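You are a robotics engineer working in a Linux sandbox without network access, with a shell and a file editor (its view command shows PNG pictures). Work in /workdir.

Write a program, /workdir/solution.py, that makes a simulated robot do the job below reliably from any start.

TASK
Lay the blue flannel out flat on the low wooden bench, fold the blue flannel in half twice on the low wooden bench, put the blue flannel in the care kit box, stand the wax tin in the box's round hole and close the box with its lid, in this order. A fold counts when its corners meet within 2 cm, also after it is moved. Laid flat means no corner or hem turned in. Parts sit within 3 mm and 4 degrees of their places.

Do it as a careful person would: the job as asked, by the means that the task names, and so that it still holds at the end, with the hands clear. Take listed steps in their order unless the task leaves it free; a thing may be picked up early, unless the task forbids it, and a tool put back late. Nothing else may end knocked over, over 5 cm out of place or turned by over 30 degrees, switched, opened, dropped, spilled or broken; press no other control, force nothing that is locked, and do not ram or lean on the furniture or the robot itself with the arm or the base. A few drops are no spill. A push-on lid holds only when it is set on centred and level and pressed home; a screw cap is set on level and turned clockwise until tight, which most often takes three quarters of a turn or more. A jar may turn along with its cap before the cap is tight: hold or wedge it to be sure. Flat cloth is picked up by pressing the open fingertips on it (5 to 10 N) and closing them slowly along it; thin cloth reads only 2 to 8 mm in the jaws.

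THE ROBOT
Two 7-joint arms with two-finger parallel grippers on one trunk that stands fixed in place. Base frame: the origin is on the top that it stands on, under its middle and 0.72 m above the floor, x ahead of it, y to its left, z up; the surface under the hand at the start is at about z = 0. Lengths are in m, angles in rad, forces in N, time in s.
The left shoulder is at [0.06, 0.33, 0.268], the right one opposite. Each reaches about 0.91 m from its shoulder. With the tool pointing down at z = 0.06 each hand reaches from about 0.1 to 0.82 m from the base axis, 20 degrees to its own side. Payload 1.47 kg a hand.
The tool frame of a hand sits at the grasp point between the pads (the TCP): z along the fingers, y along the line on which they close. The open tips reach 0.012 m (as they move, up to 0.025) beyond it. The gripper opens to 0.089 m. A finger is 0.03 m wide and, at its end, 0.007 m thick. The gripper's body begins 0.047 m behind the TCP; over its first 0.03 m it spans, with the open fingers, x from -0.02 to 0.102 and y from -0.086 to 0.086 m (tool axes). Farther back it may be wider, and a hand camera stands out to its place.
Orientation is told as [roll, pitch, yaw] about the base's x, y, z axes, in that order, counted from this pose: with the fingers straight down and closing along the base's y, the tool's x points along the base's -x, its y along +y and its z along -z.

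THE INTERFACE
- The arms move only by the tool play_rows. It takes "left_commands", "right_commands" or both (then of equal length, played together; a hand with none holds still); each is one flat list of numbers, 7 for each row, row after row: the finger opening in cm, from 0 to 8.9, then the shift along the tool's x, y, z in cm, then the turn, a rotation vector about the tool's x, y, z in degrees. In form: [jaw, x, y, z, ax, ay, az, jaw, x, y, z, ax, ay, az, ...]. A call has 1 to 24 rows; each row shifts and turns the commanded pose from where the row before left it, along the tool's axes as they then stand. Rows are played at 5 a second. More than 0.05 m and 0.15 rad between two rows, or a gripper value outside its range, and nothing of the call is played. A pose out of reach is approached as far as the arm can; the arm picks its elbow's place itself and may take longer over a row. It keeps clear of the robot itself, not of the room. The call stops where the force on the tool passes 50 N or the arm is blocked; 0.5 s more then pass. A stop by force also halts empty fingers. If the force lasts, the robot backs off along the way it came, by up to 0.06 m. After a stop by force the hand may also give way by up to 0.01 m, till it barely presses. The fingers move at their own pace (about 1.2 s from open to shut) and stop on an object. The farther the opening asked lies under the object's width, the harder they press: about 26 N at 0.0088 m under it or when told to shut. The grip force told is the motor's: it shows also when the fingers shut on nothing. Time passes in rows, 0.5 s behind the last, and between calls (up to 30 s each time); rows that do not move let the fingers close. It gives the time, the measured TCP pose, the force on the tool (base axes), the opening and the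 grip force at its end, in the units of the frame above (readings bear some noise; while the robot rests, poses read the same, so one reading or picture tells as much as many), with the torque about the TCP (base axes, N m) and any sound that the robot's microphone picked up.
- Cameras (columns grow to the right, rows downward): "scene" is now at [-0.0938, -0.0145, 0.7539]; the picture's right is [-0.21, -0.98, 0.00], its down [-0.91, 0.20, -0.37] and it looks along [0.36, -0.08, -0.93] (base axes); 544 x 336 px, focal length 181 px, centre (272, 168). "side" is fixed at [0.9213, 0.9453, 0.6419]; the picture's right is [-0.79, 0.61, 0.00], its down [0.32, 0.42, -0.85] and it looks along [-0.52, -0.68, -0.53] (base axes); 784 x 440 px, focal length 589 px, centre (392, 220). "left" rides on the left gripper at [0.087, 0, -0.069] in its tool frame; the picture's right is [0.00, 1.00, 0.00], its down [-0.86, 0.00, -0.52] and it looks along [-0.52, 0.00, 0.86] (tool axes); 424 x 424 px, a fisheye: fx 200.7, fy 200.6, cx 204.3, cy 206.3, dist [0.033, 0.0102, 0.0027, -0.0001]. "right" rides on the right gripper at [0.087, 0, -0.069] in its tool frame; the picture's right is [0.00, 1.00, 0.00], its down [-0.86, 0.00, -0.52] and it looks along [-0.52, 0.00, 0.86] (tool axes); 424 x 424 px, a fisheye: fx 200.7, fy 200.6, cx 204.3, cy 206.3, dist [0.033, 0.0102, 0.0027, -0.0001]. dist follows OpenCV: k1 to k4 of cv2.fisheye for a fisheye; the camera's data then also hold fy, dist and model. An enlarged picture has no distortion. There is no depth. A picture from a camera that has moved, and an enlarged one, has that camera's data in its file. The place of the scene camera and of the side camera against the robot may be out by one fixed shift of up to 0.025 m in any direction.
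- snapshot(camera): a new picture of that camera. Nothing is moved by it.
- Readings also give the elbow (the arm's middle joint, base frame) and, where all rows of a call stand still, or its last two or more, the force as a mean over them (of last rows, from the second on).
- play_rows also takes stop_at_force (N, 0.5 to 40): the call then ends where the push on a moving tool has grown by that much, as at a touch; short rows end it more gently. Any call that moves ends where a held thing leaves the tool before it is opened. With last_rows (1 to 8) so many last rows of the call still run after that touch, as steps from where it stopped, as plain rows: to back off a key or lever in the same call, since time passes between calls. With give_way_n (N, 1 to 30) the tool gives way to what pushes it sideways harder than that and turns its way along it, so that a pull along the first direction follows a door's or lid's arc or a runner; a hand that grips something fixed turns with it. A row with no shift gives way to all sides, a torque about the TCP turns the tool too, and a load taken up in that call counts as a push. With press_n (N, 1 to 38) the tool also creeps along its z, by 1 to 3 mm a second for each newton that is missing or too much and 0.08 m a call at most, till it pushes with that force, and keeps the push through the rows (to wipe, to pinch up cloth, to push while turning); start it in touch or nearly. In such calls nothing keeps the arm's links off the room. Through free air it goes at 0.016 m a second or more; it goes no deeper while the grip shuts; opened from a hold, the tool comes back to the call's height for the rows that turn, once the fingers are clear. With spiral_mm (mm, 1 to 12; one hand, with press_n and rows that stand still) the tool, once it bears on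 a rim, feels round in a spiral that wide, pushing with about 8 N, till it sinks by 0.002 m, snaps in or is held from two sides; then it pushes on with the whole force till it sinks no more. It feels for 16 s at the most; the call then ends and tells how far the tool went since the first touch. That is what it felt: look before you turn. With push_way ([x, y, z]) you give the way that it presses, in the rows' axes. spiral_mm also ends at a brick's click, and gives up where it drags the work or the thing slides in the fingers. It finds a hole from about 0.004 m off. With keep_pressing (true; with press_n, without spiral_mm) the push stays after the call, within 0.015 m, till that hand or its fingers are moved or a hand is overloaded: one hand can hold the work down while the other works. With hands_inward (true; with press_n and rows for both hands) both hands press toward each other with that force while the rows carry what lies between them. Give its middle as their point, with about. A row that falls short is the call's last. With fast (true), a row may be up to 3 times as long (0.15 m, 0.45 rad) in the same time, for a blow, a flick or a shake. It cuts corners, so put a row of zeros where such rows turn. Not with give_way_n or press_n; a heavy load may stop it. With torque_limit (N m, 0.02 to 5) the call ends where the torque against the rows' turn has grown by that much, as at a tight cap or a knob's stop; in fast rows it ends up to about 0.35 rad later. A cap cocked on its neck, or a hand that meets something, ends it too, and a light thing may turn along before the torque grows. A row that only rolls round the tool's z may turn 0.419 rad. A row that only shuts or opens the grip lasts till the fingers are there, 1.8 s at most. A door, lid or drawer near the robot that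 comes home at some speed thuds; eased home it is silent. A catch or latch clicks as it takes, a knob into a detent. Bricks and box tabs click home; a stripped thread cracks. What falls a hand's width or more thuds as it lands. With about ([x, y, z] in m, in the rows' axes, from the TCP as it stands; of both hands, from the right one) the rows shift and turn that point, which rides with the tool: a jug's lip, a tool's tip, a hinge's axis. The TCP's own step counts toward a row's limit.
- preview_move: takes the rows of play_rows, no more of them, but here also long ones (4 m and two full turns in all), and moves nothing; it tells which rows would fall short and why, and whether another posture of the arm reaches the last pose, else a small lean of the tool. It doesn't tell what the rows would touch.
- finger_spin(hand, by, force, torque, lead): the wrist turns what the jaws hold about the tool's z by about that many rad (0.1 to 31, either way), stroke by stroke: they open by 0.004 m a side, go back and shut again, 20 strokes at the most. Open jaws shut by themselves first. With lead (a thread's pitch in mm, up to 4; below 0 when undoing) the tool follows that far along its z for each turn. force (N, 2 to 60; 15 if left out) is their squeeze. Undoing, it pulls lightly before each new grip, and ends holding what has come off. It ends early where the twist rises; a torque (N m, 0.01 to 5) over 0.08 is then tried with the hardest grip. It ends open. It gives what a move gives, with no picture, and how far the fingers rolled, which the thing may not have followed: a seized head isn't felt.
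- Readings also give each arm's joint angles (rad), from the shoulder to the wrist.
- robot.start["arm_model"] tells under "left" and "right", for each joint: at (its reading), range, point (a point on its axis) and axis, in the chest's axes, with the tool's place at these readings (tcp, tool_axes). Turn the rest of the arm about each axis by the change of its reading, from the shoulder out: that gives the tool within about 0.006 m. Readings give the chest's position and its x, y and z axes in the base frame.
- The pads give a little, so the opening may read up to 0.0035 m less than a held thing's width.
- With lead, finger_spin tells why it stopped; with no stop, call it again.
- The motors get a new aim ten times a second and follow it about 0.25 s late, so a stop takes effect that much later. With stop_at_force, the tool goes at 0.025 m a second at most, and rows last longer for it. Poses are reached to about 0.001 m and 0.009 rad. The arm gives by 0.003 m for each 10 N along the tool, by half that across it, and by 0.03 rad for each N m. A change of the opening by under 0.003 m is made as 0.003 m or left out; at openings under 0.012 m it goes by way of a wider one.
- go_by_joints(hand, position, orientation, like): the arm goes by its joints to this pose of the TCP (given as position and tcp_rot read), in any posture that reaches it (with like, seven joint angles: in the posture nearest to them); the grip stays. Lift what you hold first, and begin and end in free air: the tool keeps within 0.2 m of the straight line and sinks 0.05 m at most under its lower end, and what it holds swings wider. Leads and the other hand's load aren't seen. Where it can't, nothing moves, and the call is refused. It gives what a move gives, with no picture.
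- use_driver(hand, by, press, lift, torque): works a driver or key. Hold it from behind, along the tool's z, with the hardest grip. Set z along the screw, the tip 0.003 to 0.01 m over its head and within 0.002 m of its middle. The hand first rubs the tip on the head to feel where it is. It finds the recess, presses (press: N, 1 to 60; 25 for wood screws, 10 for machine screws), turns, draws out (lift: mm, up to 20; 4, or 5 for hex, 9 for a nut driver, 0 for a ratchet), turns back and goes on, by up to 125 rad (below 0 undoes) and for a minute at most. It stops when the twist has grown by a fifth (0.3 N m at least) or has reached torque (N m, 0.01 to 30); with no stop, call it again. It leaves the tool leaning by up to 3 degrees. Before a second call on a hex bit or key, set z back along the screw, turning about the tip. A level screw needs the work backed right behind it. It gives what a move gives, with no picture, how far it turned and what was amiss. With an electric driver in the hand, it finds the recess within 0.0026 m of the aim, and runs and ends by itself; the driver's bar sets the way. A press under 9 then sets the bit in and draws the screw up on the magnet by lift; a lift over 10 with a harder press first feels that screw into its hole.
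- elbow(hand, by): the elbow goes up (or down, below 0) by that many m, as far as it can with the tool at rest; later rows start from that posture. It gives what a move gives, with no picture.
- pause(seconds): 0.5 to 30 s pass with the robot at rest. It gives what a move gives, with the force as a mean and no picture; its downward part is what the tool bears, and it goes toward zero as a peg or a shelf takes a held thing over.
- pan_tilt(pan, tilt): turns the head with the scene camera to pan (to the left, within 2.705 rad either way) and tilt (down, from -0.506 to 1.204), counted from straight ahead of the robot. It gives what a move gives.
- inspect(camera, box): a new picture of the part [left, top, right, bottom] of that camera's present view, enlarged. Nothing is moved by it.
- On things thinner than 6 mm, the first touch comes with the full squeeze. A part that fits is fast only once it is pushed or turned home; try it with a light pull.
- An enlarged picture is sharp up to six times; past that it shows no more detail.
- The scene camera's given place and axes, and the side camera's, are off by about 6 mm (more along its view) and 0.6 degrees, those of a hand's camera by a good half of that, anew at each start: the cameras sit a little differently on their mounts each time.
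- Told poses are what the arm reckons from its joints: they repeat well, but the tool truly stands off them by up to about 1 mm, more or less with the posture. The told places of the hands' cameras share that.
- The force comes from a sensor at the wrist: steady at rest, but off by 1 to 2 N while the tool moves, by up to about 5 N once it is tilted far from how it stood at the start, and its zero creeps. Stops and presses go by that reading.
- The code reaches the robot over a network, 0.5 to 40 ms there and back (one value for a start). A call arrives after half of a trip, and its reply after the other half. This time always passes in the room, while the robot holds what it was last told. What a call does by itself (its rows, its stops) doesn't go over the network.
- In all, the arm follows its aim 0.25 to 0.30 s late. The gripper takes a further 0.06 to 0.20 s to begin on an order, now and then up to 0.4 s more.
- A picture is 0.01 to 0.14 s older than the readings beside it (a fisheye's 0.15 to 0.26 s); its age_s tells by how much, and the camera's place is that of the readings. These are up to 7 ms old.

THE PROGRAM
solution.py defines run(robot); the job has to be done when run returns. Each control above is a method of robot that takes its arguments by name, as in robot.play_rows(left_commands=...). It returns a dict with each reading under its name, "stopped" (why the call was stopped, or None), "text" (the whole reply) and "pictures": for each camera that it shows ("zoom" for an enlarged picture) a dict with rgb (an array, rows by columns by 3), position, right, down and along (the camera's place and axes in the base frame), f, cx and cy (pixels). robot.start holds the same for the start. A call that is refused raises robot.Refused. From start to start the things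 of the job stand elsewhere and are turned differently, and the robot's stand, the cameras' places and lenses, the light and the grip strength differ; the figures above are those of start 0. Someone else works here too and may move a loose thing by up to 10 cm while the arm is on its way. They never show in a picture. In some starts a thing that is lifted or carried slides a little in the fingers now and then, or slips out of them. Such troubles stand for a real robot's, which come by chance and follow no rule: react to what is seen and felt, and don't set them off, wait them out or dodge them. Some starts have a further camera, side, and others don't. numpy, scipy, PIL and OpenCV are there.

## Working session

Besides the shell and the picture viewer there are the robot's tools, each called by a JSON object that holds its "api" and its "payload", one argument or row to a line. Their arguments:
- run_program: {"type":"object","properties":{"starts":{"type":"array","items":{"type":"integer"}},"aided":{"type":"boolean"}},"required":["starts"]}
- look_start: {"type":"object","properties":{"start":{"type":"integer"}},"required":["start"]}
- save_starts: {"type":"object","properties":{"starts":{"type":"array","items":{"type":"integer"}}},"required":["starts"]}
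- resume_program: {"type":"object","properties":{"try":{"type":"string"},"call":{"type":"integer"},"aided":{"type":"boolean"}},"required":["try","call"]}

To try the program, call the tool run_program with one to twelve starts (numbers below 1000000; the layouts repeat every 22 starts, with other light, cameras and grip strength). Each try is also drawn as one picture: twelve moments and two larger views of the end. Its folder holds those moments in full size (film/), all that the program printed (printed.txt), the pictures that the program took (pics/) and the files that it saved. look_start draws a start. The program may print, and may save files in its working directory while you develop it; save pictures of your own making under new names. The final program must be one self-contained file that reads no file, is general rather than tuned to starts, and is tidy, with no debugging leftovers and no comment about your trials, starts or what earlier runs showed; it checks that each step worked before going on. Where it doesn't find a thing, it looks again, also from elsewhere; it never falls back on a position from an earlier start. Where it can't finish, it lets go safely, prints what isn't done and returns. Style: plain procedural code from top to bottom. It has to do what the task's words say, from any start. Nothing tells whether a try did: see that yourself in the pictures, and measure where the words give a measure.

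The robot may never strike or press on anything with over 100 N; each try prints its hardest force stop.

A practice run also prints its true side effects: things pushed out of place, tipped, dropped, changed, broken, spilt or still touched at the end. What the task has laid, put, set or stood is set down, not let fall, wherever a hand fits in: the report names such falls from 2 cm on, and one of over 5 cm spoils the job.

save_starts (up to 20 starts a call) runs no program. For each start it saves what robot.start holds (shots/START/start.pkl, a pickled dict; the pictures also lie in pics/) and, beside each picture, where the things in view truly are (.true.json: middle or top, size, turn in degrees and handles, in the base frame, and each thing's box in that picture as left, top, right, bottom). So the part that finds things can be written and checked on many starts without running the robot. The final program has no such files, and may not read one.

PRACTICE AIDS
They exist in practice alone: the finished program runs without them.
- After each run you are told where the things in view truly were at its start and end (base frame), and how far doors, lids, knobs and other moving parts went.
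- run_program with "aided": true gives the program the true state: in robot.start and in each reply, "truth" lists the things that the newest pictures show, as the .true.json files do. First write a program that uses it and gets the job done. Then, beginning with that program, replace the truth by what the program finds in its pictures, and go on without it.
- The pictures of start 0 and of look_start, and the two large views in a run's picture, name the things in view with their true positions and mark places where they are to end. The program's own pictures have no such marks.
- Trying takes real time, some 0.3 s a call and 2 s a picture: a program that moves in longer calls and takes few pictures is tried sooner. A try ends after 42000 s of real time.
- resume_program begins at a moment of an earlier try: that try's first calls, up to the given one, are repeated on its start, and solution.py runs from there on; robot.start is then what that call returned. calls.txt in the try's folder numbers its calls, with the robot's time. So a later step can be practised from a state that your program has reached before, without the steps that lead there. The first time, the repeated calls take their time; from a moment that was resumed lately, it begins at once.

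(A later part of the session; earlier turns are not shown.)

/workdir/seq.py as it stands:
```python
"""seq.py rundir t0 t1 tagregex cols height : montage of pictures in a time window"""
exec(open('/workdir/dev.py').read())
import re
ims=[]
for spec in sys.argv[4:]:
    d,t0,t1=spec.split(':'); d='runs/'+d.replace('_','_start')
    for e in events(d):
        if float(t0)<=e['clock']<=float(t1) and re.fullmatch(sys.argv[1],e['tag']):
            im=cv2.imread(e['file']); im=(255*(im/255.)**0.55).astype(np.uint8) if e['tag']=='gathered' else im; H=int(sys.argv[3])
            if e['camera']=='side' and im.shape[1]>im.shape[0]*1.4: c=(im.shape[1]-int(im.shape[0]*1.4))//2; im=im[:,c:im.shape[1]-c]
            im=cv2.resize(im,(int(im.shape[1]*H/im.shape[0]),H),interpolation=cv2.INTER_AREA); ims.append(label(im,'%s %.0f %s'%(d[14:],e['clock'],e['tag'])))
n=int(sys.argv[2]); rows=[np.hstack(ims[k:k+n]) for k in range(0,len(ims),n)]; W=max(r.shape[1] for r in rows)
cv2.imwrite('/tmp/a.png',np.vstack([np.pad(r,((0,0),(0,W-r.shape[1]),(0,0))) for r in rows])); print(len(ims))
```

```bash
cd /workdir && for f in l1 l2 l3 l4 l5 l6 l7 l8 state; do echo "#### $f"; cat src/$f.py; done | cut -c1-190
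```

```text
#### l1

def free_hands():
    for hand in HANDS:
        if JAW[hand] == 0 and holds(hand):
            move({hand: changed(measured(hand), z=0.008)}, step=0.02, stop_at_force=6)
    let_go(HANDS, 0.05)

def run(robot):
    ROBOT.update(robot.start, robot=robot)
    JAW.update({h: width(h) for h in HANDS})
    MOUNT.update(left=np.array([0.0007, 0, -0.0018, 0.0017, 0.0031, -0.0021]), right=np.array([-0.0024, -0.002, -0.0096, -0.0003, 0.004, -0.002]))
    AT.update(box=np.array([0.686, 0.254, np.pi / 4, RIM, 0, 0]), lid=np.array([0.208, -0.213, np.pi / 4, LID_TOP, 0, 0]), tin=np.array([0.12, -0.018, 0, TIN_TOP, 0, 0]), flannel=np.array([0
    V.update({"f1press": 7, "f2press": 7, "bias1": 0.0057, "bias2": 0.0025, "crease in": 0.004, "hem in": 0.001, "open2": 0.045, "lean2": 0.22, "inside": 0.035, "lean3": 0.07, "end": 0.045, 
    SIDECAM["side"] = {k: np.array(v) for k, v in {'position': [1.352, 0.3699, 0.5947], 'right': [-0.126, 0.992, 0.0], 'down': [0.4617, 0.0586, -0.8851], 'along': [-0.8781, -0.1115, -0.4654]
    if type(robot).__name__ == "Mock": SIDECAM.clear()
    if type(robot).__name__ == "Mock": robot.cloth = rectangle(AT["flannel"], 0.72, (0.295, 0.295)); robot.box[:2] = AT["box"][:2]
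    try:
        view = see_closely(0.39, "flat"); log(corners_of(view))
        way = fold_first(corners_of(view))
        view = see_closely(0.33, "fold1"); cloth_stat("fold1"); log(corners_of(view), way)
        way = fold_second(view, way)
        view = see_closely(0.25, "fold2"); cloth_stat("fold2"); log(corners_of(view), way)
        into_box(view, way)
        see_closely(0.27, "boxed"); cloth_stat("boxed")
    except Trouble as e:
        STAT.append(str(e)[:100]); log(traceback.format_exc())
        free_hands()
    print(*STAT, "real", round(time.time() - T0))
#### l2

def free_hands():
    for hand in HANDS:
        if JAW[hand] == 0 and holds(hand):
            move({hand: changed(measured(hand), z=0.008)}, step=0.02, stop_at_force=6)
    let_go(HANDS, 0.05)

def run(robot):
    ROBOT.update(robot.start, robot=robot)
    JAW.update({h: width(h) for h in HANDS})
    MOUNT.update(left=np.array([0.0007, 0, -0.0018, 0.0017, 0.0031, -0.0021]), right=np.array([-0.0024, -0.002, -0.0096, -0.0003, 0.004, -0.002]))
    AT.update(box=np.array([0.686, 0.254, np.pi / 4, RIM, 0, 0]), lid=np.array([0.208, -0.213, np.pi / 4, LID_TOP, 0, 0]), tin=np.array([0.12, -0.018, 0, TIN_TOP, 0, 0]), flannel=np.array([0
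    V.update({"f1press": 7, "f2press": 7, "bias1": 0.0057, "bias2": 0.0025, "crease in": 0.004, "hem in": 0.001, "open2": 0.045, "lean2": 0.22, "inside": 0.035, "lean3": 0.07, "end": 0.045, 
    SIDECAM["side"] = {k: np.array(v) for k, v in {'position': [1.352, 0.3699, 0.5947], 'right': [-0.126, 0.992, 0.0], 'down': [0.4617, 0.0586, -0.8851], 'along': [-0.8781, -0.1115, -0.4654]
    if type(robot).__name__ == "Mock": SIDECAM.clear()
    if type(robot).__name__ == "Mock": robot.cloth = rectangle(AT["flannel"], 0.72, (0.295, 0.295)); robot.box[:2] = AT["box"][:2]
    try:
        way = np.array([-0.3315, 0.9434]); AT["flannel"] = np.array([0.4, 0.08])
        V.update({"stroke at": 0.02, "stroke": 0, "hem in": -0.002, "lean2": 0.25, "inside": 0.042, "bias2": 0.0, "pull2": 0.04, "floor2": 0.003, "tip2": 0.7, "back": 0.004, "iron": 0.025, "
                  "mode": "scoop", "shift": 0.03, "hang3": 0.14, "end": 0.055, "dir": -1, "lay": ((0.19, 0.175, 0.6), (0.15, 0.15, 0.6), (0.04, 0.045, 0.5), (0, 0.015, 0.5))})
        V.update({"seq": 1, "again": (0.06, 0.075), "hem in": 0.004, "open2": 0.048})
        V.update({"open2": 0.066, "shift": 0.015, "inside": 0.052, "spies": (2, 4, 5, 6), "over": ((-0.2, 0.04, 0), (-0.135, 0.085, 0), (-0.07, 0.085, 0), (0.02, 0.05, 0), (0.062, 0.017, 0.2
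        V.update({"open2": 0.041, "tip2": 0.35, "pull2": 0.0, "shift": 0.03, "inside": 0.042, "unroll": 0.045, "press4": 3, "again": (0.045, 0.06),
                  "over": ((-0.17, 0.04, 0), (-0.135, 0.08, 0), (-0.07, 0.08, 0), (0.0, 0.05, 0), (0.04, 0.014, 0.0))})
        V.update({"tip2": 0.6, "pull2": 0.01, "shift": 0.015, "inside": 0.03,
                  "over": ((-0.17, 0.035, 0), (-0.135, 0.07, 0), (-0.07, 0.07, 0), (0.01, 0.05, 0), (0.055, 0.016, 0.0))})
        V.update({"hem open": 0.036, "hem lean": 0.05, "lean2": 0.38, "hem in": 0.001})
        V.update({"hem open": 0.08, "open2": 0.08, "hem lean": 0.25, "lean2": 0.25, "hem in": 0.004, "bias2": 0.0, "tip2": 0.55, "arch": 0.028, "arch rows": 7, "lead": 2, "clamp": 0.016, "ha
        V.update(XVAR)
        if type(robot).__name__ == "Mock": robot.cloth = rectangle(AT["flannel"], 0.33, (0.295, 0.148))
        view = see_closely(0.33, "fold1"); cloth_stat("fold1")
        if V["stroke"]:
            bare_hem(view, way)
            view = see_closely(0.33, "bared"); cloth_stat("bared"); log(corners_of(view), way)
        second = fold_second(view, way)
        view = see_closely(0.25, "fold2"); d, o = cloth_stat("fold2"); log(corners_of(view), way)
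        if d[-1] < 0.04 or type(robot).__name__ == "Mock":
            V.update(iron=0.02, rise=0.025)
            into_box(view, second, way)
            see_closely(0.27, "boxed"); cloth_stat("boxed")
    except Trouble as e:
        STAT.append(str(e)[:100]); log(traceback.format_exc())
        free_hands()
    print(*STAT, "real", round(time.time() - T0))
#### l3

def free_hands():
    for hand in HANDS:
        if JAW[hand] == 0 and holds(hand):
            move({hand: changed(measured(hand), z=0.008)}, step=0.02, stop_at_force=6)
    let_go(HANDS, 0.05)

def run(robot):
    ROBOT.update(robot.start, robot=robot)
    JAW.update({h: width(h) for h in HANDS})
    MOUNT.update(left=np.array([0.0007, 0, -0.0018, 0.0017, 0.0031, -0.0021]), right=np.array([-0.0024, -0.002, -0.0096, -0.0003, 0.004, -0.002]))
    AT.update(box=np.array([0.686, 0.254, np.pi / 4, RIM, 0, 0]), lid=np.array([0.208, -0.213, np.pi / 4, LID_TOP, 0, 0]), tin=np.array([0.12, -0.018, 0, TIN_TOP, 0, 0]), flannel=np.array([0
    V.update({"f1press": 7, "f2press": 7, "bias1": 0.0057, "bias2": 0.0025, "crease in": 0.004, "hem in": 0.001, "open2": 0.045, "lean2": 0.22, "inside": 0.035, "lean3": 0.07, "end": 0.045, 
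    SIDECAM["side"] = {k: np.array(v) for k, v in {'position': [1.352, 0.3699, 0.5947], 'right': [-0.126, 0.992, 0.0], 'down': [0.4617, 0.0586, -0.8851], 'along': [-0.8781, -0.1115, -0.4654]
    if type(robot).__name__ == "Mock": SIDECAM.clear()
    if type(robot).__name__ == "Mock": robot.cloth = rectangle(AT["flannel"], 0.72, (0.295, 0.295)); robot.box[:2] = AT["box"][:2]
    try:
        first = np.array([-0.3315, 0.9434]); way = np.array([-0.9414, -0.3374]); AT["flannel"] = np.array([0.39, 0.08])
        V.update({"inside": 0.042, "mode": "scoop", "shift": 0.0, "hang3": 0.14, "end": 0.055, "iron": 0.01, "pat in": 0.012, "pat yaw": 0, "before": True, "pats": ((0, -0.05), (1, -0.05)),
                  "lay": ((0.19, 0.17, 0), (0.125, 0.135, 0), (0.03, 0.03, 0), (0, 0.015, 0))})
        V.update(XVAR)
        if type(robot).__name__ == "Mock": robot.cloth = rectangle(AT["flannel"], 0.33, (0.148, 0.148))
        view = see_closely(0.25, "fold2")
        if V["before"]:
            flatten(view, (way, first), 0.0)
            view = see_closely(0.25, "flattened"); cloth_stat("flattened")
        ways = into_box(view, way, first)
        view = see_closely(0.27, "boxed"); cloth_stat("boxed")
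        flatten(view, ways, FLOOR)
        view = see_closely(0.27, "done"); cloth_stat("done")
    except Trouble as e:
        STAT.append(str(e)[:100]); log(traceback.format_exc())
        free_hands()
    print(*STAT, "real", round(time.time() - T0))
#### l4

def scoop_track(grip, inward):
    jaws = list(np.arange(grip[6], 0.0125, -0.005)) + [0.0, 0.0]
    shut = [0.0] + [grip[6] - max(jaw, 0.007) for jaw in jaws[:-1]]
    return [changed(grip, xy=grip[:2] + inward * by / 2, jaw=jaw) for jaw, by in zip(jaws, shut)]


def fold_scooped(view):
    crease, hem = (edge_toward(view, sign * AT["creases"][0])[0] for sign in (1, -1))
    middle, across = (crease + hem) / 2, unit(hem - crease)
    hem_hand = "left" if second_room(middle, across) > second_room(middle, -across) else "right"
    ends = {hem_hand: hem, other(hem_hand): crease}
    outs = {hem_hand: across, other(hem_hand): -across}
    grips = side_by_side(ends, unit(ends["left"] - ends["right"]))
    thick, tip, hang = 0.0034, 0.55, (SIDE - 0.045) / 2
    landing = ((hang + 0.08, hang + 0.029, 0), (hang - 0.01, hang - 0.015, 0.3 * tip), (0.025, 0.019 + thick, tip), (0, 0.008 + thick, tip))
    middle, way, turn = landing_place(grips, landing, before_box)
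    pivot, crease, paths = (grips["left"][:2] + grips["right"][:2]) / 2, middle + CREASE * way, {}
    scoopers = HANDS if V["both"] else [hem_hand]
    for hand, grip in grips.items():
        out = outs[hand]
        if hand in scoopers:
            point = ends[hand] - V["s0"] * spun(way, -turn)
            grip = pose(ends[hand] - (V["inside"] - 0.002) * out, 0.012, angle_of(out) + np.pi / 2, 0, V["lean"] * out)
            first = pose(point - (V["inside"] - 0.012) / 2 * out, 0.01, angle_of(out) + np.pi / 2, V["inside"] + 0.012, 0.05 * out)
            tips = V["pitch"]
        else:
            first, tips = grip, [t for _, _, t in landing]
        down = [tipped(changed(carried(grip, pivot, crease - behind * way, turn), z=z, jaw=0), way, t) for (behind, z, _), t in zip(landing, tips)]
        top = changed(grip, z=down[0][2], jaw=0)
        paths[hand] = np.array([first, top, carried(top, pivot, (pivot + crease - landing[0][0] * way) / 2, turn / 2)] + down)
    check_paths = {hand: np.vstack([changed(path[0], toward=0.45 * outs[hand]) if V["both"] and hand != hem_hand else path[0], path[1:]]) for hand, path in paths.items()}
    chosen = best_turns(check_paths)
    if chosen is None:
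        raise Trouble("the hands have no room to fold")
    paths = {hand: turned(paths[hand], chosen[hand][0, 3] - paths[hand][0, 3]) for hand in HANDS}
    log("fold paths", paths, way_gap(chosen["left"], chosen["right"]))
    STAT.append("way%.0f turn%.0f" % (np.degrees(angle_of(way)), np.degrees(turn)))
    first, second = other(hem_hand), hem_hand
    if V["both"]:
        travel({first: changed(paths[first][0], z=0.1), second: changed(paths[second][0], z=0.1, xy=paths[second][0][:2] + 0.07 * across)})
        scoop(first, paths[first][0], across)
        must(move({first: changed(measured(first), z=0.004, toward=-0.45 * across)}))
        scoop(second, paths[second][0], -across)
    else:
        travel({hand: changed(path[0], z=0.1) for hand, path in paths.items()})
        for hand in (first, second) if V["crease first"] else (second, first):
            scoop(hand, paths[hand][0], -across) if hand == second else gather({hand: paths[hand][0]})
    note_gather({hand: path[0] for hand, path in paths.items()}, hem_hand)
    spy("fold pinched", np.r_[pivot, 0.02], 0.15)
    AT["flannel"], AT["creases"] = middle, [spun(AT["creases"][0], turn), way]
    must(move({hand: path[1:4] for hand, path in paths.items()}, step=0.025, rest=2))
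    note_bite(paths)
    TAG[0] = "gathered"; picture(hem_hand, (110, 150, 310, 350))
    spy("fold top", np.mean([path[3][:3] for path in paths.values()], 0) - [0, 0, 0.08], 0.18)
    must(move({hand: path[4:] for hand, path in paths.items()}, step=0.02))
    spy("fold landed", np.r_[middle, 0.01], 0.15)
    leave = {}
    for hand in HANDS:
        toward, ahead = (spun(outs[hand], turn), V["inside"] + 0.005) if hand in scoopers else (way, 0.035)
        p = changed(measured(hand), jaw=0.016)
        closing = tool_axes(p)[:, 1]
        p[:3] -= 0.004 * closing * np.sign(closing[:2] @ toward)
        away = changed(p, xy=p[:2] + ahead * toward, z=p[2] + 0.004, jaw=0.03)
        leave[hand] = [p, away, leaned(hand, changed(away, z=0.1, toward=(0, 0)))]
    must(move({hand: path[0] for hand, path in leave.items()}, rest=2))
    must(move({hand: path[1:] for hand, path in leave.items()}, step=[0.008, 0.03]))
    spy("fold left", np.r_[middle, 0.01], 0.15)


def run(robot):
    restore(robot)
    V.update({"both": 0, "crease first": 1, "s0": 0.02, "inside": 0.03, "lean": 0.1, "pitch": (0, 0, 0, 0), "box": 0})
    V.update(XVAR)
    try:
        view = see_flannel(0.33)
        fold_scooped(view)
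        if type(robot).__name__ == "Mock": robot.cloth = rectangle(AT["flannel"], angle_of(AT["creases"][0]), (0.148, 0.148))
        view = see_flannel(0.26); cloth_stat(folds_shown(view), view)
        if V["box"]:
            into_box(view)
            view = see_flannel(0.26); cloth_stat(folds_shown(view), view)
    except Trouble as e:
        note_trouble(e); free_hands()
    log("STAT", *STAT)
    print(*STAT, "real", round(time.time() - T0))
#### l5

def fold_necked(view):
    crease, hem = (edge_toward(view, sign * AT["creases"][0], V["u"] * left_of(AT["creases"][0]))[0] for sign in (1, -1))
    middle, across = (crease + hem) / 2, unit(hem - crease)
    hem_hand = "left" if second_room(middle, across) > second_room(middle, -across) else "right"
    ends = {hem_hand: hem, other(hem_hand): crease}
    grips = side_by_side(ends, unit(ends["left"] - ends["right"]))
    lean = V["lean"]
    grips[other(hem_hand)][6] = V["crease"]
    flat = changed(grips[hem_hand], xy=hem + (0.015 - V["over"]) * across, z=0.008, jaw=V["open"], toward=V["lean0"] * across)
    grips[hem_hand] = changed(flat, xy=hem + (0.015 * np.cos(lean) - V["depth"]) * across, z=0.0025 + 0.015 * np.sin(lean), toward=lean * across)
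    thick, tip, hang = 0.0034, V["tip"], (SIDE - V["open"]) / 2
    landing = ((hang + 0.08, hang + 0.029, 0), (hang - 0.01, hang - 0.015, 0.3 * tip), (0.025, 0.019 + thick, tip), (0, 0.008 + thick, tip))
    middle, way, turn = landing_place(grips, landing, before_box)
    pivot, crease, paths = (grips["left"][:2] + grips["right"][:2]) / 2, middle + (CREASE - (V["open"] - 0.045) / 2) * way, {}
    for hand, grip in grips.items():
        higher = (0.015 * np.sin(lean) - 0.0037) * (hand == hem_hand)
        down = [tipped(changed(carried(grip, pivot, crease - behind * way, turn), z=z + higher, jaw=0), way, t) for behind, z, t in landing]
        top = changed(grip, z=down[0][2], jaw=0)
        paths[hand] = np.array([flat if hand == hem_hand else grip, grip, top, carried(top, pivot, (pivot + crease - landing[0][0] * way) / 2, turn / 2)] + down)
    paths = best_turns(paths)
    if paths is None:
        raise Trouble("the hands have no room to fold")
    log("fold paths", paths, way_gap(paths["left"], paths["right"]))
    STAT.append("way%.0f turn%.0f" % (np.degrees(angle_of(way)), np.degrees(turn)))
    travel({hand: changed(path[0], z=0.1) for hand, path in paths.items()})
    grips = {hand: path[0] for hand, path in paths.items()}
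    come_down({hand: with_opening(grip, grip[6]) for hand, grip in grips.items()})
    level = levelled(grips)
    rows = round(V["open"] / 0.01)
    squeeze({hand: [with_opening(grip, jaw) for jaw in (*np.linspace(grip[6], 0.013, rows), 0)] for hand, grip in level.items()}, 7)
    note_gather(grips, hem_hand)
    if width(hem_hand) > 0.0075:
        spy("fold ridge", np.r_[hem, 0.02], 0.1)
        neck = changed(paths[hem_hand][1], jaw=V["gap"])
        must(move({hem_hand: [changed(measured(hem_hand), z=0.005), changed(measured(hem_hand), z=0.006, jaw=V["gap"]), neck]}, turn=0.1))
        must(move({hem_hand: changed(neck, jaw=0)}, rest=2))
        for _ in range(2):
            if ROBOT[hem_hand + "_grasp_force"] < 15:
                call("pause", seconds=0.6)
        note_bite(HANDS)
        note_gather(grips, hem_hand)
    else:
        paths[hem_hand] = np.array([changed(tipped(p, -spun(across, t), lean), z=p[2] - (0.015 * np.sin(lean) - 0.001)) for p, t in zip(paths[hem_hand], (0, 0, 0, turn / 2, turn, turn, turn,
        log(paths[hem_hand])
    spy("fold pinched", np.r_[hem, 0.02], 0.1)
    AT["flannel"], AT["creases"] = middle, [spun(AT["creases"][0], turn), way]
    must(move({hand: path[2:5] for hand, path in paths.items()}, step=0.025, rest=2))
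    note_bite(paths)
    TAG[0] = "gathered"; picture(hem_hand, (110, 150, 310, 350))
    spy("fold top", np.mean([path[4][:3] for path in paths.values()], 0) - [0, 0, 0.06], 0.18)
    must(move({hand: path[5:] for hand, path in paths.items()}, step=0.02))
    spy("fold landed", np.r_[middle, 0.01], 0.15)
    leave_crease(HANDS, way, V["open"] / 2 + 0.013, 0.006, 0.036)
    spy("fold left", np.r_[middle, 0.01], 0.15)


def run(robot):
    restore(robot)
    V.update({"open": 0.07, "crease": 0.065, "gap": 0.018, "over": 0.012, "depth": 0.008, "lean": 0.35, "lean0": 0.0, "tip": 0.55, "u": 0, "box": 0, "inside": 0.032})
    V.update(XVAR)
    try:
        view = see_flannel(0.33)
        fold_necked(view)
        if type(robot).__name__ == "Mock": robot.cloth = rectangle(AT["flannel"], angle_of(AT["creases"][0]), (0.148, 0.148))
        view = see_flannel(0.26); cloth_stat(folds_shown(view), view)
        if V["box"]:
            into_box(view)
            view = see_flannel(0.26); cloth_stat(folds_shown(view), view)
    except Trouble as e:
        note_trouble(e); free_hands()
    log("STAT", *STAT)
    print(*STAT, "real", round(time.time() - T0))
#### l6

def fold_tent(view):
    crease, hem = (edge_toward(view, sign * AT["creases"][0])[0] for sign in (1, -1))
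    middle, across = (crease + hem) / 2, unit(hem - crease)
    hem_hand = "left" if second_room(middle, across) > second_room(middle, -across) else "right"
    crease_hand = other(hem_hand)
    grips = {hem_hand: pose(hem - V["in"] * across, 0.012, angle_of(-across), 0.045, V["after"] * across),
             crease_hand: pose(crease + 0.017 * across, 0.012, angle_of(across), 0.045, -0.25 * across)}
    plan = fold_plan(grips, 0.0034, 0.55, lambda middle, way, turn: before_box(middle, way))
    paths = plan["paths"]
    grips = {hand: path[0] for hand, path in paths.items()}
    bite = changed(grips[hem_hand], toward=V["lean"] * across, jaw=V["g"], z=V["z"] + 0.015 * V["lean"])
    travel({hem_hand: changed(bite, z=0.1), crease_hand: changed(grips[crease_hand], z=0.1)})
    must(move({hem_hand: changed(bite, z=0.045)}, jaw_step=0.02))
    gather({crease_hand: grips[crease_hand]})
    held = measured(crease_hand)
    for h in V["lifts"]:
        draw = 0.116 - np.sqrt(0.116**2 - (h + 0.017) ** 2)
        up = changed(tipped(held, -across, V["pitch"] * h / V["lifts"][-1]), xy=held[:2] + draw * across, z=held[2] + h)
        STAT.append("gap%.0f" % (1000 * hands_gap(*((bite, up) if hem_hand == "left" else (up, bite)))))
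        must(move({crease_hand: up}, step=0.01))
        TAG[0] = "take tent %.0f" % (1000 * h); picture(hem_hand, (130, 110, 290, 270))
        spy("fold tent", np.r_[middle, 0.02], 0.13)
    if V["press"]:
        gather({hem_hand: bite}, V["press"])
    else:
        come_down({hem_hand: bite})
        TAG[0] = "take down"; picture(hem_hand, (130, 150, 290, 310))
        must(move({hem_hand: changed(bite, jaw=0)}, jaw_step=0.009, rest=3))
    note_gather(grips, hem_hand)
    spy("fold pinched", np.r_[middle, 0.02], 0.13)
    must(move({hem_hand: changed(grips[hem_hand], z=held[2] + h, jaw=0), crease_hand: changed(held, z=held[2] + h)}, step=0.01))
    AT["flannel"], AT["creases"] = plan["middle"], [spun(AT["creases"][0], plan["turn"]), plan["way"]]
    must(move({hand: path[1:4] for hand, path in paths.items()}, step=0.025, rest=2))
    note_bite(paths)
    TAG[0] = "gathered"; picture(hem_hand, (110, 150, 310, 350))
    spy("fold top", np.mean([path[3][:3] for path in paths.values()], 0) - [0, 0, 0.06], 0.18)
    must(move({hand: path[4:] for hand, path in paths.items()}, step=0.02))
    spy("fold landed", np.r_[plan["middle"], 0.01], 0.15)
    leave_crease(HANDS, plan["way"], 0.0355, 0.006, 0.036)
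    spy("fold left", np.r_[plan["middle"], 0.01], 0.15)


def run(robot):
    restore(robot)
    V.update({"in": 0.025, "lean": 0.3, "after": 0.05, "g": 0.045, "lifts": (0.001, 0.02, 0.035, 0.05), "pitch": 0.0, "press": 6, "z": 0.007, "draw": 0.007})
    V.update(XVAR)
    try:
        view = see_flannel(0.33)
        fold_tent(view)
        if type(robot).__name__ == "Mock": robot.cloth = rectangle(AT["flannel"], angle_of(AT["creases"][0]), (0.148, 0.148))
        view = see_flannel(0.26); cloth_stat(folds_shown(view), view); stack_stat()
    except Trouble as e:
        note_trouble(e); free_hands()
    log("STAT", *STAT)
    print(*STAT, "real", round(time.time() - T0))
#### l7

def run(robot):
    restore(robot)
    V.update({"steps": 1, "jam": 0.02, "even": -0.02, "box": 0.015, "far": (0.055,)})
    V.update(XVAR)
    try:
        view = see_flannel(0.33)
        fold_second(view)
        view = see_flannel(0.26); cloth_stat(folds_shown(view), view); stack_stat()
        for V["even"] in (-0.02, 0.015):
            even_out(view)
            view = see_flannel(0.26); cloth_stat(folds_shown(view), view); stack_stat()
        into_box(view)
        view = see_flannel(0.26); cloth_stat(folds_shown(view), view); stack_stat()
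    except (Trouble, Undone) as e:
        note_trouble(e); free_hands()
    log("STAT", *STAT)
    print(*STAT, "real", round(time.time() - T0))
#### l8

def fold(plan, take, creases):
    paths, way = plan["paths"], plan["way"]
    travel({hand: changed(path[0], z=0.1) for hand, path in paths.items()})
    take({hand: path[0] for hand, path in paths.items()})
    for hand, path in paths.items():
        inward = unit(plan["pivot"] - path[0, :2])
        path[:, :2] += spun(inward * ((measured(hand) - path[0])[:2] @ inward - 0.0005), path[:, 3] - path[0, 3])
        path[3:, :2] -= 0.06 * way
    AT["flannel"], AT["creases"] = plan["middle"], [spun(known, plan["turn"]) for known in creases] + [plan["way"]]
    must(move({hand: path[1:4] for hand, path in paths.items()}, step=0.025, rest=2))
    must(move({hand: path[4:] for hand, path in paths.items()}, step=0.02))
    note_side("landed")
    at = lambda ahead, z, tip: {hand: changed(tipped(path[-1], way, tip - 0.55), xy=path[-1, :2] + ahead * way, z=z) for hand, path in paths.items()}
    must(move(at(0.025, 0.0125, 0.55), step=0.02)); note_side("25")
    must(move(at(0.05, 0.0125, 0.55), step=0.02)); note_side("50")
    must(move(at(0.055, 0.011, -0.1), step=0.02)); note_side("upright")
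    a, b = at(0.055, 0.009, -0.1), at(0.075, 0.009, -0.1)
    play({hand: [a[hand]] * 4 + list(np.linspace(a[hand], b[hand], 6)) for hand in HANDS}, press_n=3); note_side("combed")
    STAT.append("z%.1f F%s" % (1000 * measured("left")[2], ROBOT["left_wrist_force"]))
    must(move(at(0.085, 0.0125, 0.55), step=0.02)); note_side("tipped")
    leave_crease(HANDS, plan["way"], 0.031 + 0.5 * 0.0125, 0.017 - 0.0125, 0.036)


def run(robot):
    restore(robot)
    V.update({"steps": 1, "jam": 0.02, "even": -0.02, "box": 0.015, "far": (0.055,)})
    V.update(XVAR)
    try:
        view = see_flannel(0.33)
        fold_second(view)
        view = see_flannel(0.26); cloth_stat(folds_shown(view), view); stack_stat()
        STAT.append(str(np.round(1000 * side_lengths(frame_of(view))[:2])))
    except (Trouble, Undone) as e:
        note_trouble(e); free_hands()
    log("STAT", *STAT)
    print(*STAT, "real", round(time.time() - T0))
#### state
def restore(robot):
    ROBOT.update(robot.start, robot=robot)
    ROBOT["bench pictures"] = []
    JAW.update({h: (0 if ROBOT[h + "_grasp_force"] > 5 else width(h)) for h in HANDS})
    MOUNT.update({k: np.array(v) for k, v in {'left': [-0.0014, 0.00332, 0.00349, 0.00943, 0.0, 0.00174], 'right': [0.0, 0.0, 0.0, 0.0, 0.0, 0.0]}.items()})
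    AT.update(box=np.array([0.686, 0.254] + [np.radians(45.0), RIM, 0, 0]), lid=np.array([0.22, -0.223] + [np.radians(43.0), LID_TOP, 0, 0]), tin=np.array([0.126, -0.011] + [0, TIN_TOP, 0, 0
    BENCH[:] = [4.847, 4.5387, 4.2056]
    AT["creases"] = [heading(np.radians(-54))]
    if type(robot).__name__ != "Mock": SIDECAM["side"] = {k: np.array(v) for k, v in {'position': [1.4364, 0.1484, 0.3572], 'right': [0.0678, 0.9977, 0.0], 'down': [0.2215, -0.0151, -0.9751]
    if type(robot).__name__ == "Mock": robot.cloth = rectangle(AT["flannel"], angle_of(AT["creases"][0]), (0.148, 0.296)); robot.box[:2] = AT["box"][:2]; robot.lid[:3] = AT["lid"][:3]
```

```bash
cd /workdir && cat src/motion.py
```

```text
# ---------------------------------------------------------------- moving
# A pose is [x, y, z, yaw, lean x, lean y, opening]: the place of the shut fingertips, the unwrapped turn about the
# vertical, a lean as a level rotation vector, and the finger opening.

STILL = np.array([0.003, 0.003, 0.003, 0.02, 0.02, 0.02])


def call(name, **arguments):
    try:
        reply = getattr(ROBOT["robot"], name)(**arguments)
    except ROBOT["robot"].Refused as refusal:
        raise Trouble("refused: %s" % refusal)
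    ROBOT.update(reply)
    note_call(name)
    return reply


def other(hand):
    return HANDS[hand == "left"]


def heading(angle):
    return np.stack([np.cos(angle), np.sin(angle)], -1)


def angle_of(v):
    return np.arctan2(v[..., 1], v[..., 0])


def wrap(angle, period=2 * np.pi):
    return (angle + period / 2) % period - period / 2


def left_of(v):
    return np.stack([-v[..., 1], v[..., 0]], -1)


def pose(xy, z, yaw, jaw, toward=(0.0, 0.0)):
    """toward: the level direction that the wrist leans to, as long as the lean in rad."""
    xy, toward = np.asarray(xy, float), np.asarray(toward)
    return np.stack(np.broadcast_arrays(xy[..., 0], xy[..., 1], z, yaw, -toward[..., 1], toward[..., 0], jaw), -1)


def toward_of(p):
    return -left_of(p[..., 4:6])


def tool_axes(p):
    return (Rot.from_rotvec([p[4], p[5], 0]) * Rot.from_euler("z", p[3])).as_matrix() @ FINGERS_DOWN


def pose_of(tip, axes, about, jaw):
    """The pose of fingertips with these tool axes, its yaw within half a turn of about."""
    lean = np.cross([0, 0, 1.0], -axes[:, 2])
    lean = unit(lean) * np.arctan2(np.linalg.norm(lean), -axes[2, 2])
    upright = Rot.from_rotvec(-lean).as_matrix() @ axes @ FINGERS_DOWN
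    return np.r_[tip, about + wrap(angle_of(upright[:2, 0]) - about), lean[:2], jaw]


def measured(hand):
    axes = Rot.from_euler("xyz", ROBOT[hand + "_tcp_rot"]).as_matrix() @ FINGERS_DOWN
    tip = np.array(ROBOT[hand + "_position"]) + TIP * axes[:, 2]
    wrist = ROBOT[hand + "_joint angles"][6] * (1 if hand == "left" else -1)
    return pose_of(tip, axes, angle_of(tip[:2] - SHOULDER[hand]) - np.pi + wrist, JAW[hand])


def width(hand):
    return ROBOT[hand + "_grip_width"]


def holds(hand):
    return JAW[hand] == 0 and width(hand) > 0.0008


def must(stopped):
    if stopped:
        raise Trouble(stopped)


def changed(p, xy=None, z=None, yaw=None, jaw=None, toward=None):
    return pose(p[:2] if xy is None else xy, p[2] if z is None else z, p[3] if yaw is None else yaw,
                p[6] if jaw is None else jaw, toward_of(p) if toward is None else toward)


def play(tracks, **options):
    """Plays rows of poses, one list for each hand that moves."""
    rows = {}
    for hand, track in tracks.items():
        track = [measured(hand)] + list(track)
        axes = [tool_axes(p) for p in track]
        tcp = [p[:3] - TIP * a[:, 2] for p, a in zip(track, axes)]
        rows[hand] = [[np.clip(track[k + 1][6], 0, OPEN) * 100, *(axes[k].T @ (tcp[k + 1] - tcp[k]) * 100),
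                       *Rot.from_matrix(axes[k].T @ axes[k + 1]).as_rotvec(degrees=True)] for k in range(len(track) - 1)]
    for first in range(0, len(rows[hand]), 24):
        part = {hand: np.round(r[first:first + 24], 4) for hand, r in rows.items()}
        reply = call("play_rows", **{hand + "_commands": r.ravel().tolist() for hand, r in part.items()}, **options)
        JAW.update({hand: r[-1, 0] / 100 for hand, r in part.items()})
        if reply["stopped"]:
            log("stopped", reply["stopped"])
            return reply["stopped"]
    for hand, track in tracks.items():
        if np.linalg.norm((measured(hand) - track[-1])[:3]) > 0.012 and "press_n" not in options:
            log("fell short", hand, track[-1], reply["text"])
            return "the %s hand fell short" % hand
    return None


def move(paths, step=0.04, turn=0.13, jaw_step=1.0, rest=0, **options):
    """Moves one hand or both through the given poses in straight lines; tells why it was stopped, if it was."""
    paths = {hand: np.vstack([measured(hand), path]) for hand, path in paths.items()}
    tracks = {hand: [] for hand in paths}
    steps = np.broadcast_to(step, len(next(iter(paths.values()))) - 1)
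    for k, length in enumerate(steps):
        count = 1
        for path in paths.values():
            d = path[k + 1] - path[k]
            count = max(count, np.linalg.norm(d[:3]) / length, np.linalg.norm(d[3:6]) / turn, abs(d[6]) / jaw_step)
        count = int(np.ceil(count - 1e-6))
        for hand, path in paths.items():
            tracks[hand] += list(np.linspace(path[k], path[k + 1], count + 1)[1:])
    return play({hand: track + track[-1:] * rest for hand, track in tracks.items()}, **options)


def segment_gap(a, b, c, d):
    """Distance between the segments ab and cd; below zero where they cross."""
    def to_segment(p, s, t):
        along = np.clip(((p - s) * (t - s)).sum(-1) / (((t - s) ** 2).sum(-1) + 1e-12), 0, 1)
        return np.linalg.norm(p - s - along[..., None] * (t - s), axis=-1)
    gap = np.minimum(np.minimum(to_segment(a, c, d), to_segment(b, c, d)), np.minimum(to_segment(c, a, b), to_segment(d, a, b)))
    crossing = (cross(b - a, c - a) * cross(b - a, d - a) < 0) & (cross(d - c, a - c) * cross(d - c, b - c) < 0)
    return np.where(crossing, -gap, gap)


def reach_room(hand, xy, leaning=0.0):
    """How far inside its working range a hand is at this place: upright, or reaching that much farther by leaning."""
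    out, from_other = (np.linalg.norm(xy - SHOULDER[side], axis=-1) for side in (hand, other(hand)))
    return np.min([0.71 + leaning - out, out - 0.25, from_other + leaning / 2 - 0.19, np.linalg.norm(xy, axis=-1) - 0.16], 0)


def pair_room(left, right):
    apart = segment_gap(SHOULDER["left"], left, SHOULDER["right"], right) - 0.10
    return np.minimum(np.minimum(reach_room("left", left), reach_room("right", right)), apart)


def hand_balls(hand, p):
    """Balls that enclose a hand and its forearm: centres and radii."""
    linkage = 0.025 + p[6] / 2
    local = np.array([[0, 0, -0.015, 0.02], [0, linkage, -0.06, 0.02], [0, -linkage, -0.06, 0.02], [0, 0.02, -0.1, 0.04],
                      [0, -0.02, -0.1, 0.04], [0, 0.02, -0.14, 0.04], [0, -0.02, -0.14, 0.04], [0, 0, -0.2, 0.047], [0, 0, -0.26, 0.05],
                      [0.094, 0, -0.11, 0.025], [0.06, 0, -0.135, 0.015], [-0.036, 0, -0.125, 0.023]])
    centres = p[:3] + local[:, :3] @ tool_axes(p).T
    back = np.r_[SHOULDER[hand], 0.55] - centres[8]
    forearm = centres[8] + np.outer([0.076, 0.15, 0.22, 0.29], unit(back))
    return np.vstack([centres, forearm]), np.r_[local[:, 3], [0.058] * 4]


def hands_gap(left, right):
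    (a, ra), (b, rb) = hand_balls("left", left), hand_balls("right", right)
    return (np.linalg.norm(a[:, None] - b[None], axis=-1) - ra[:, None] - rb[None]).min()


def way_gap(left, right):
    """The least gap between the hands along two paths that are followed together."""
    return min(hands_gap(a, b) for k in range(len(left) - 1)
               for a, b in zip(np.linspace(left[k], left[k + 1], 9), np.linspace(right[k], right[k + 1], 9)))


def wrist_turn(hand, p):
    """About how far the last joint is turned from its middle in a pose."""
    out = p[..., :2] - SHOULDER[hand]
    return p[..., 3] - angle_of(out) + np.pi - 1.6 * cross(out, toward_of(p)) / np.linalg.norm(out, axis=-1)


def wrist_room(hand, path):
    """How far the wrist stays from the ends of its turn along a path."""
    return 3.05 - np.abs(wrist_turn(hand, np.asarray(path))).max()


def leaned(hand, p):
    """The pose with the wrist leaned as far as it has to be: toward a shoulder that is far off, away from the other arm's."""
    out, from_other = p[:2] - SHOULDER[hand], p[:2] - SHOULDER[other(hand)]
    short = np.linalg.norm(out) - (0.056 + np.sqrt(0.649**2 - (p[2] + 0.004) ** 2))
    for way, lean in ((-unit(out), min(short / 0.24, 0.6)), (unit(from_other), min(5 * (0.21 - np.linalg.norm(from_other)), 0.3))):
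        if lean > 0:
            p = changed(p, toward=toward_of(p) + way * max(lean - toward_of(p) @ way, 0))
    return p


def within_reach(hand, p):
    wrist = p[:3] - 0.325 * tool_axes(p)[:, 2]
    return np.hypot(np.linalg.norm(wrist[:2] - SHOULDER[hand]) - 0.076, wrist[2] - 0.321) < 0.645


def turned(path, by):
    return np.asarray(path) + [0, 0, 0, by, 0, 0, 0]


def best_turn(hand, path, period=np.pi):
    """The path with the hand turned by whole periods so that the wrist has room and least to turn."""
    now = measured(hand)[3]
    choices = [turned(path, k * period) for k in range(-8, 9)]
    return min(choices, key=lambda c: abs(np.atleast_2d(c)[0, 3] - now) - 30 * min(wrist_room(hand, c) - 0.4, 0))


def best_turns(paths):
    """As best_turn for two hands, which also have to keep clear of each other; None where they can't. A hand that holds
    something stays turned as it is."""
    choices = {hand: [c for c in (turned(paths[hand], k * np.pi) for k in ([0] if holds(hand) else range(-5, 6))) if wrist_room(hand, c) > 0.1]
               for hand in HANDS}
    best, least = None, np.inf
    for left, right in product(choices["left"], choices["right"]):
        gap = way_gap(left, right)
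        cost = -300 * min(gap - 0.025, 0) + sum(abs(c[0, 3] - measured(hand)[3]) - 20 * min(wrist_room(hand, c) - 0.4, 0)
                                                for hand, c in zip(HANDS, (left, right)))
        if gap > 0.004 and cost < least:
            best, least = {"left": left, "right": right}, cost
    return best


def within_turn(hand, xy, yaw):
    toward = angle_of(xy - SHOULDER[hand])
    return np.clip(yaw, toward - 5.6, toward - 0.65)


def parked(hand):
    xy, now = SHOULDER[hand] + 0.33 * heading(-0.6 if hand == "right" else 0.45), measured(hand)
    return pose(xy, 0.2, within_turn(hand, xy, now[3]), now[6])


def arc(hand, start, end):
    """About the poses that a hand passes when its joints turn evenly from one pose to the other."""
    path, out = np.linspace(start, end, 12), np.array([start[:2], end[:2]]) - SHOULDER[hand]
    path[:, :2] = SHOULDER[hand] + np.linspace(*np.linalg.norm(out, axis=1), 12)[:, None] * heading(np.linspace(*angle_of(out), 12))
    return path


def go(hand, p):
    """Brings a hand to a pose by its joints, with the elbow above the line from the shoulder to the hand."""
    if (np.abs(p - measured(hand))[:6] < STILL).all() and abs(ROBOT[hand + "_joint angles"][2]) < 0.2:
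        return
    axes, out, sign = tool_axes(p), angle_of(p[:2] - SHOULDER[hand]), -1 if hand == "left" else 1
    try:
        stopped = call("go_by_joints", hand=hand, position=(p[:3] - TIP * axes[:, 2]).tolist(),
                       orientation=Rot.from_matrix(axes @ FINGERS_DOWN).as_euler("xyz").tolist(),
                       like=[sign * out, 0.1, 0, 2.1, 0, 0.9, sign * (out - p[3] - np.pi)])["stopped"]
    except Trouble as refusal:
        log("refused", hand, p, refusal)
        STAT.append("refused")
        stopped = move({hand: arc(hand, measured(hand), changed(p, jaw=JAW[hand]))[1:]})
    if stopped:
        raise Trouble("the %s hand was stopped on its way: %s" % (hand, stopped))


def route_gap(route):
    """The least gap between the hands when they go to these poses one after the other."""
    at, least = {hand: measured(hand) for hand in HANDS}, np.inf
    for hand, goal in route:
        for at[hand] in arc(hand, at[hand], goal)[1:]:
            least = min(least, hands_gap(at["left"], at["right"]))
    return least


def travel(goals):
    """Brings hands to new poses, well above the bench and clear of each other. An empty hand that has no goal steps aside."""
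    goals = {**{hand: parked(hand) for hand in HANDS if not holds(hand)}, **goals}
    legs, aside = list(goals.items()), [(hand, parked(hand)) for hand in goals]
    routes = [before + after for before in ([], aside[:1], aside[1:], aside, aside[::-1]) for after in (legs, legs[::-1])]
    now = {hand: measured(hand) for hand in HANDS}
    last = hands_gap(*({**now, **goals}[hand] for hand in HANDS))
    route = max(routes, key=lambda route: min(route_gap(route), 0.03, last - 0.002))
    if route_gap(route) < min(0.0, hands_gap(now["left"], now["right"]) - 0.002):
        raise Trouble("the hands would meet")
    for hand, goal in route:
        go(hand, goal)


def picture(camera, box=None):
    reply = call("snapshot", camera=camera) if box is None else call("inspect", camera=camera, box=[int(v) for v in box])
    pic = dict(reply["pictures"][camera if box is None else "zoom"], camera=camera)
    note_picture(pic)
    return pic


def enlarged(pic, points):
    """A new, enlarged picture of the part of a camera's present view that holds these points."""
    uv = project(pic, points)
    size = np.clip(np.ptp(uv, axis=0).max(), 72, 420)
    corner = np.clip((uv.min(0) + uv.max(0) - size) / 2, 0, 423 - size)
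    return picture(pic["camera"], [*corner, *(corner.astype(int) + int(size))])


def look_pose(hand, xy, height, yaw, ahead=None, aside=0.0):
    """The pose that holds the hand's camera at this height with the place that far ahead of it and to its left, or as near
    to that as the robot's own body allows."""
    ahead = 0.13 * height if ahead is None else ahead
    xy = xy + (0.087 - ahead) * heading(yaw) - aside * left_of(heading(yaw))
    for post, least in ((np.zeros(2), 0.17), (SHOULDER[other(hand)], 0.23), (SHOULDER[hand], 0.25)):
        xy = post + unit(xy - post) * max(np.linalg.norm(xy - post), least)
    return leaned(hand, pose(xy, height - 0.094, within_turn(hand, xy, yaw), OPEN))


def look_from(hand, p):
    travel({hand: p})
    play({hand: [changed(measured(hand), jaw=OPEN)]})
    return picture(hand)


def look_down(xy, height, yaw=None, **offsets):
    """A picture from the left hand above a place."""
    xy = np.asarray(xy, float)[:2]
    yaw = within_turn("left", xy, measured("left")[3] if yaw is None else yaw)
    return look_from("left", look_pose("left", xy, height, yaw, **offsets))
```

```bash
cd /workdir && cat f2data.py; echo ------; cat f1data.py; echo -----; cat f2err.py; awk '/fold paths/{c++} c==2' runs/064_start97/log.txt | tail -22 | cut -c1-250
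```

```text
exec(open('/workdir/dev.py').read())
import re,ast
rows=[]
for d in sorted(glob.glob('runs/0[234]*_start*'),key=lambda d:(d[5:8],int(d.split('start')[1]))):
    if not os.path.exists(d+'/log.txt'): continue
    txt=open(d+'/log.txt').read(); b=re.search(r"'bias1': (-?[\d.]+)",txt)
    stat=txt[txt.find('STAT'):]
    flat=None; cur=None; way=None; n=0; turn=0
    for l in txt[:txt.find('STAT')].split('\n'):
        m=re.search(r'landing \[.*\] way (-?\d+) turn (-?\d+)',l)
        if m:
            way=heading(np.radians(float(m[1]))); turn=np.radians(float(m[2]))
            if cur is not None and 'way2' not in cur: cur['way2']=way
            continue
        m=re.search(r'\] seen (\w+) true (\[\[.*\]\])',l)
        if m:
            oc=np.array(ast.literal_eval(m[2]))
            if cur is not None:
                if cur['w']:
                    cur['res']=1000*np.linalg.norm(oc[:,None]-oc[None],axis=-1).max(); cur['oc']=oc; rows.append(cur)
                cur=None
            if m[1]=='0': flat=oc
            elif m[1]=='1' and flat is not None and way is not None:
                w0=np.array([[np.cos(turn),np.sin(turn)],[-np.sin(turn),np.cos(turn)]])@way
                low=np.argsort(-flat[:,:2]@w0)[:2]; up=np.argsort(flat[:,:2]@w0)[:2]
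                n+=1
                cur=dict(d=d[5:],n=n,t=float(l[1:7]),b=b[1] if b else '-',prot=1000*(oc[up,:2].mean(0)-oc[low,:2].mean(0))@way,low=low,up=up,w=[],way1=way,before=oc); flat=None
            continue
        m=re.search(r'\] bite (left|right) \[(.*?)\].* w ([\d.]+)',l)
        if m and cur is not None: cur['w'].append((m[1][0],1000*float(m[3]),np.array(m[2].split(),float)))
pickle.dump(rows,open('/tmp/f2rows.pkl','wb'))
for r in rows:
    hem=min(r['w'][:2],key=lambda x:x[2][:2]@r['way1'])[0]
    ws=[x for x in r['w'] if x[0]==hem]
    ins=1000*(ws[0][2][:2]-r['before'][r['up'],:2].mean(0))@r['way1']
    print(r['d'],r['n'],'b',r['b'],'prot %3.0f'%r['prot'],'in %3.0f'%ins,hem,' '.join('%.1f'%x[1] for x in ws),'| res %.0f'%r['res'])
------
exec(open('/workdir/dev.py').read())
import re,ast
for r in sys.argv[1:]:
 for d in sorted(glob.glob(f'runs/{r}_start*'),key=lambda d:int(d.split('start')[1])):
    txt=open(d+'/log.txt').read(); flat=None; g={}; shape=''
    for l in txt[:txt.find('STAT')].split('\n'):
        if 'shape' in l: sh=l.split('shape')[1]
        m=re.search(r'\] seen (\w+) true (\[\[.*\]\])',l)
        if m:
            oc=np.array(ast.literal_eval(m[2]))
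            if flat is not None and len(g)==2:
                a,b=g['left'][0],g['right'][0]; u=unit(a-b); s=1000*cross(u,flat[:,:2]-a); t=(flat[:,:2]-b)@u
                dd=np.sort(np.linalg.norm(oc[:,None]-oc[None],axis=-1)[np.triu_indices(4,1)])*1000
                out=[]
                for ends,h in ((np.argsort(t)[2:],'left'),(np.argsort(t)[:2],'right')):
                    ends=sorted(ends); out.append('%s %d:%4.0f %d:%4.0f w%.1f'%(h[0],ends[0],abs(s[ends[0]]),ends[1],abs(s[ends[1]]),g[h][1]*1000))
                print(d[5:].ljust(12),l[1:7],' | '.join(out),'res %2.0f %2.0f'%(dd[0],dd[1]),'z',(flat[:,2]*1000).astype(int),shape[12:42])
            flat=oc if m[1]=='0' else None; g={}; shape=sh
        m=re.search(r'\] bite (left|right) \[(.*?)\].* w ([\d.]+)',l)
        if m and flat is not None:
            p=np.array(m[2].split(),float)
            if p[2]<0.01: g[m[1]]=(p[:2],float(m[3]))
-----
# signed corner places after second folds: f2err.py NNN...
exec(open('/workdir/dev.py').read())
import re,ast
for r in sys.argv[1:]:
 for d in sorted(glob.glob(f'runs/{r}_start*'),key=lambda d:int(d.split('start')[1])):
    prev=None; way=None; V=''
    for l in open(d+'/log.txt'):
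        if "'bias2'" in l: V=re.search(r"'bias2': [\d.]+",l)[0]
        m=re.search(r'landing \[.*\] way (-?\d+)',l)
        if m: way=heading(np.radians(float(m[1])))
        if 'shape' in l: shape=l.split('shape')[1].strip()
        m=re.search(r'(seen \w+|fold landed|box landed|scoop lifted) true (\[\[.*\]\])',l)
        if not m: continue
        oc=np.array(ast.literal_eval(m[2]))
        if np.linalg.norm(oc[:,None]-oc[None],axis=-1).max()<.07 and way is not None:
            q=oc[:,:2]-oc[:,:2].mean(0)
            w=way if oc[:,0].mean()<.55 else heading(np.pi/4)
            print(d[5:],V[9:],l[1:7],m[1][:11].ljust(11),' '.join('%d:(%3.0f %3.0f z%2.0f)'%(k,-1000*q[k]@w,1000*q[k]@left_of(w),1000*oc[k,2]) for k in range(4)),'max %.0f'%(1000*np.linalg.norm(oc[:,None]-oc[None],axis=-1).max()), shape[-32:] if 'seen' in m[1] else '')
[ 254.7  1997] gathered right [ 0.4514  0.0722  0.0038 -4.0162  0.1825  0.173   0.    ] F [-1.9, -1.0, 8.5] w 0.004 9.8 q [0.688, 0.592, 0.028, 1.841, 0.351, 0.752, 1.325]
[ 254.7  1997] torque [-0.07, -0.1, -0.03]
[ 258.7  2070] bite left [ 0.284   0.137   0.151  -1.6507 -0.1488  0.0209  0.    ] F [0.5, -0.2, 0.1] w 0.0029 27.6 q [0.126, -0.695, 0.464, 2.751, 0.508, 1.035, 1.728]
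[ 258.7  2070] bite right [ 0.2755  0.0248  0.1506 -4.7926  0.245  -0.0226  0.    ] F [-0.5, -0.1, 0.1] w 0.004 9.5 q [0.813, -0.272, 0.162, 2.548, 0.265, 0.661, 2.433]
[ 273.3  2202] shape share 0.287 [0.1345 0.144  0.1567 0.1759] rect 0.158 0.176 gap 0.0081
[ 273.3  2202] seen None true [[0.332, 0.127, 0.002], [0.337, 0.125, 0.001], [0.37, 0.146, 0.002], [0.359, 0.139, 0.005]] 0.28 0.031
[ 273.3  2202] Traceback (most recent call last):
  File "solution.py", line 2232, in run
    view = advance(fold_second, view, 1, 2)
  File "solution.py", line 2035, in advance
    raise Undone("the flannel doesn't lie neatly")
<run_path>.Undone: the flannel doesn't lie neatly

[ 273.3  2202] STAT 
 30s sNone a0.30 [ 95 109] o0.30 z62: pair(l2* r3)drag24 tease l2(38,32):70 
 59s sNone a0.36 [106 108] o0.36 z47: pair(l2* r3)drag0 (60,56)z0.3 l2.4 (60,60)z-0.5 r2.4 span257 
 121s sNone a0.97 D20/18 [273 285 287 293] o0.96 z13: hem0 300 lx:31/rx:46 
 147s s0 a0.99 D22/20 [286 287 293 296] o0.99 z7: diag 13 in45 pull10.9 
 166s s0 a1.01 D2/1 [291 293 294 294] o0.99 z8: diag 13 in45 pull4.9 
 187s s0 a1.00 D-2/-3 [290 292 293 294] o0.98 z8: way-50 turn-7 tip0.35 l2.9/r2.9 sym-129,-132,125,131 l2.9/r2.9 
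 227s s1 a0.52 [1 4] o0.51 z12: hem l way-5 turn-45 tip0.55 l4.0/r4.0 sym129,-132,-130,129 l2.9/r4.0 
 273s sNone a0.29 [42] o0.28 z31: L176 0(17 -9 z2) 1(12 -10 z1) 2(-19 13 z2) 3(-9 6 z5) !! the flannel doesn't lie neatly
```

```bash
cd /workdir && python3 seq.py gathered 6 280 064_88:215:305 064_92:215:284 064_94:325:420 064_95:210:276 064_97:230:273 064_98:230:273 064_99:236:273 059_71:216:260 059_80:200:245 059_86:228:265 059_87:193:239
```

```text
17
```

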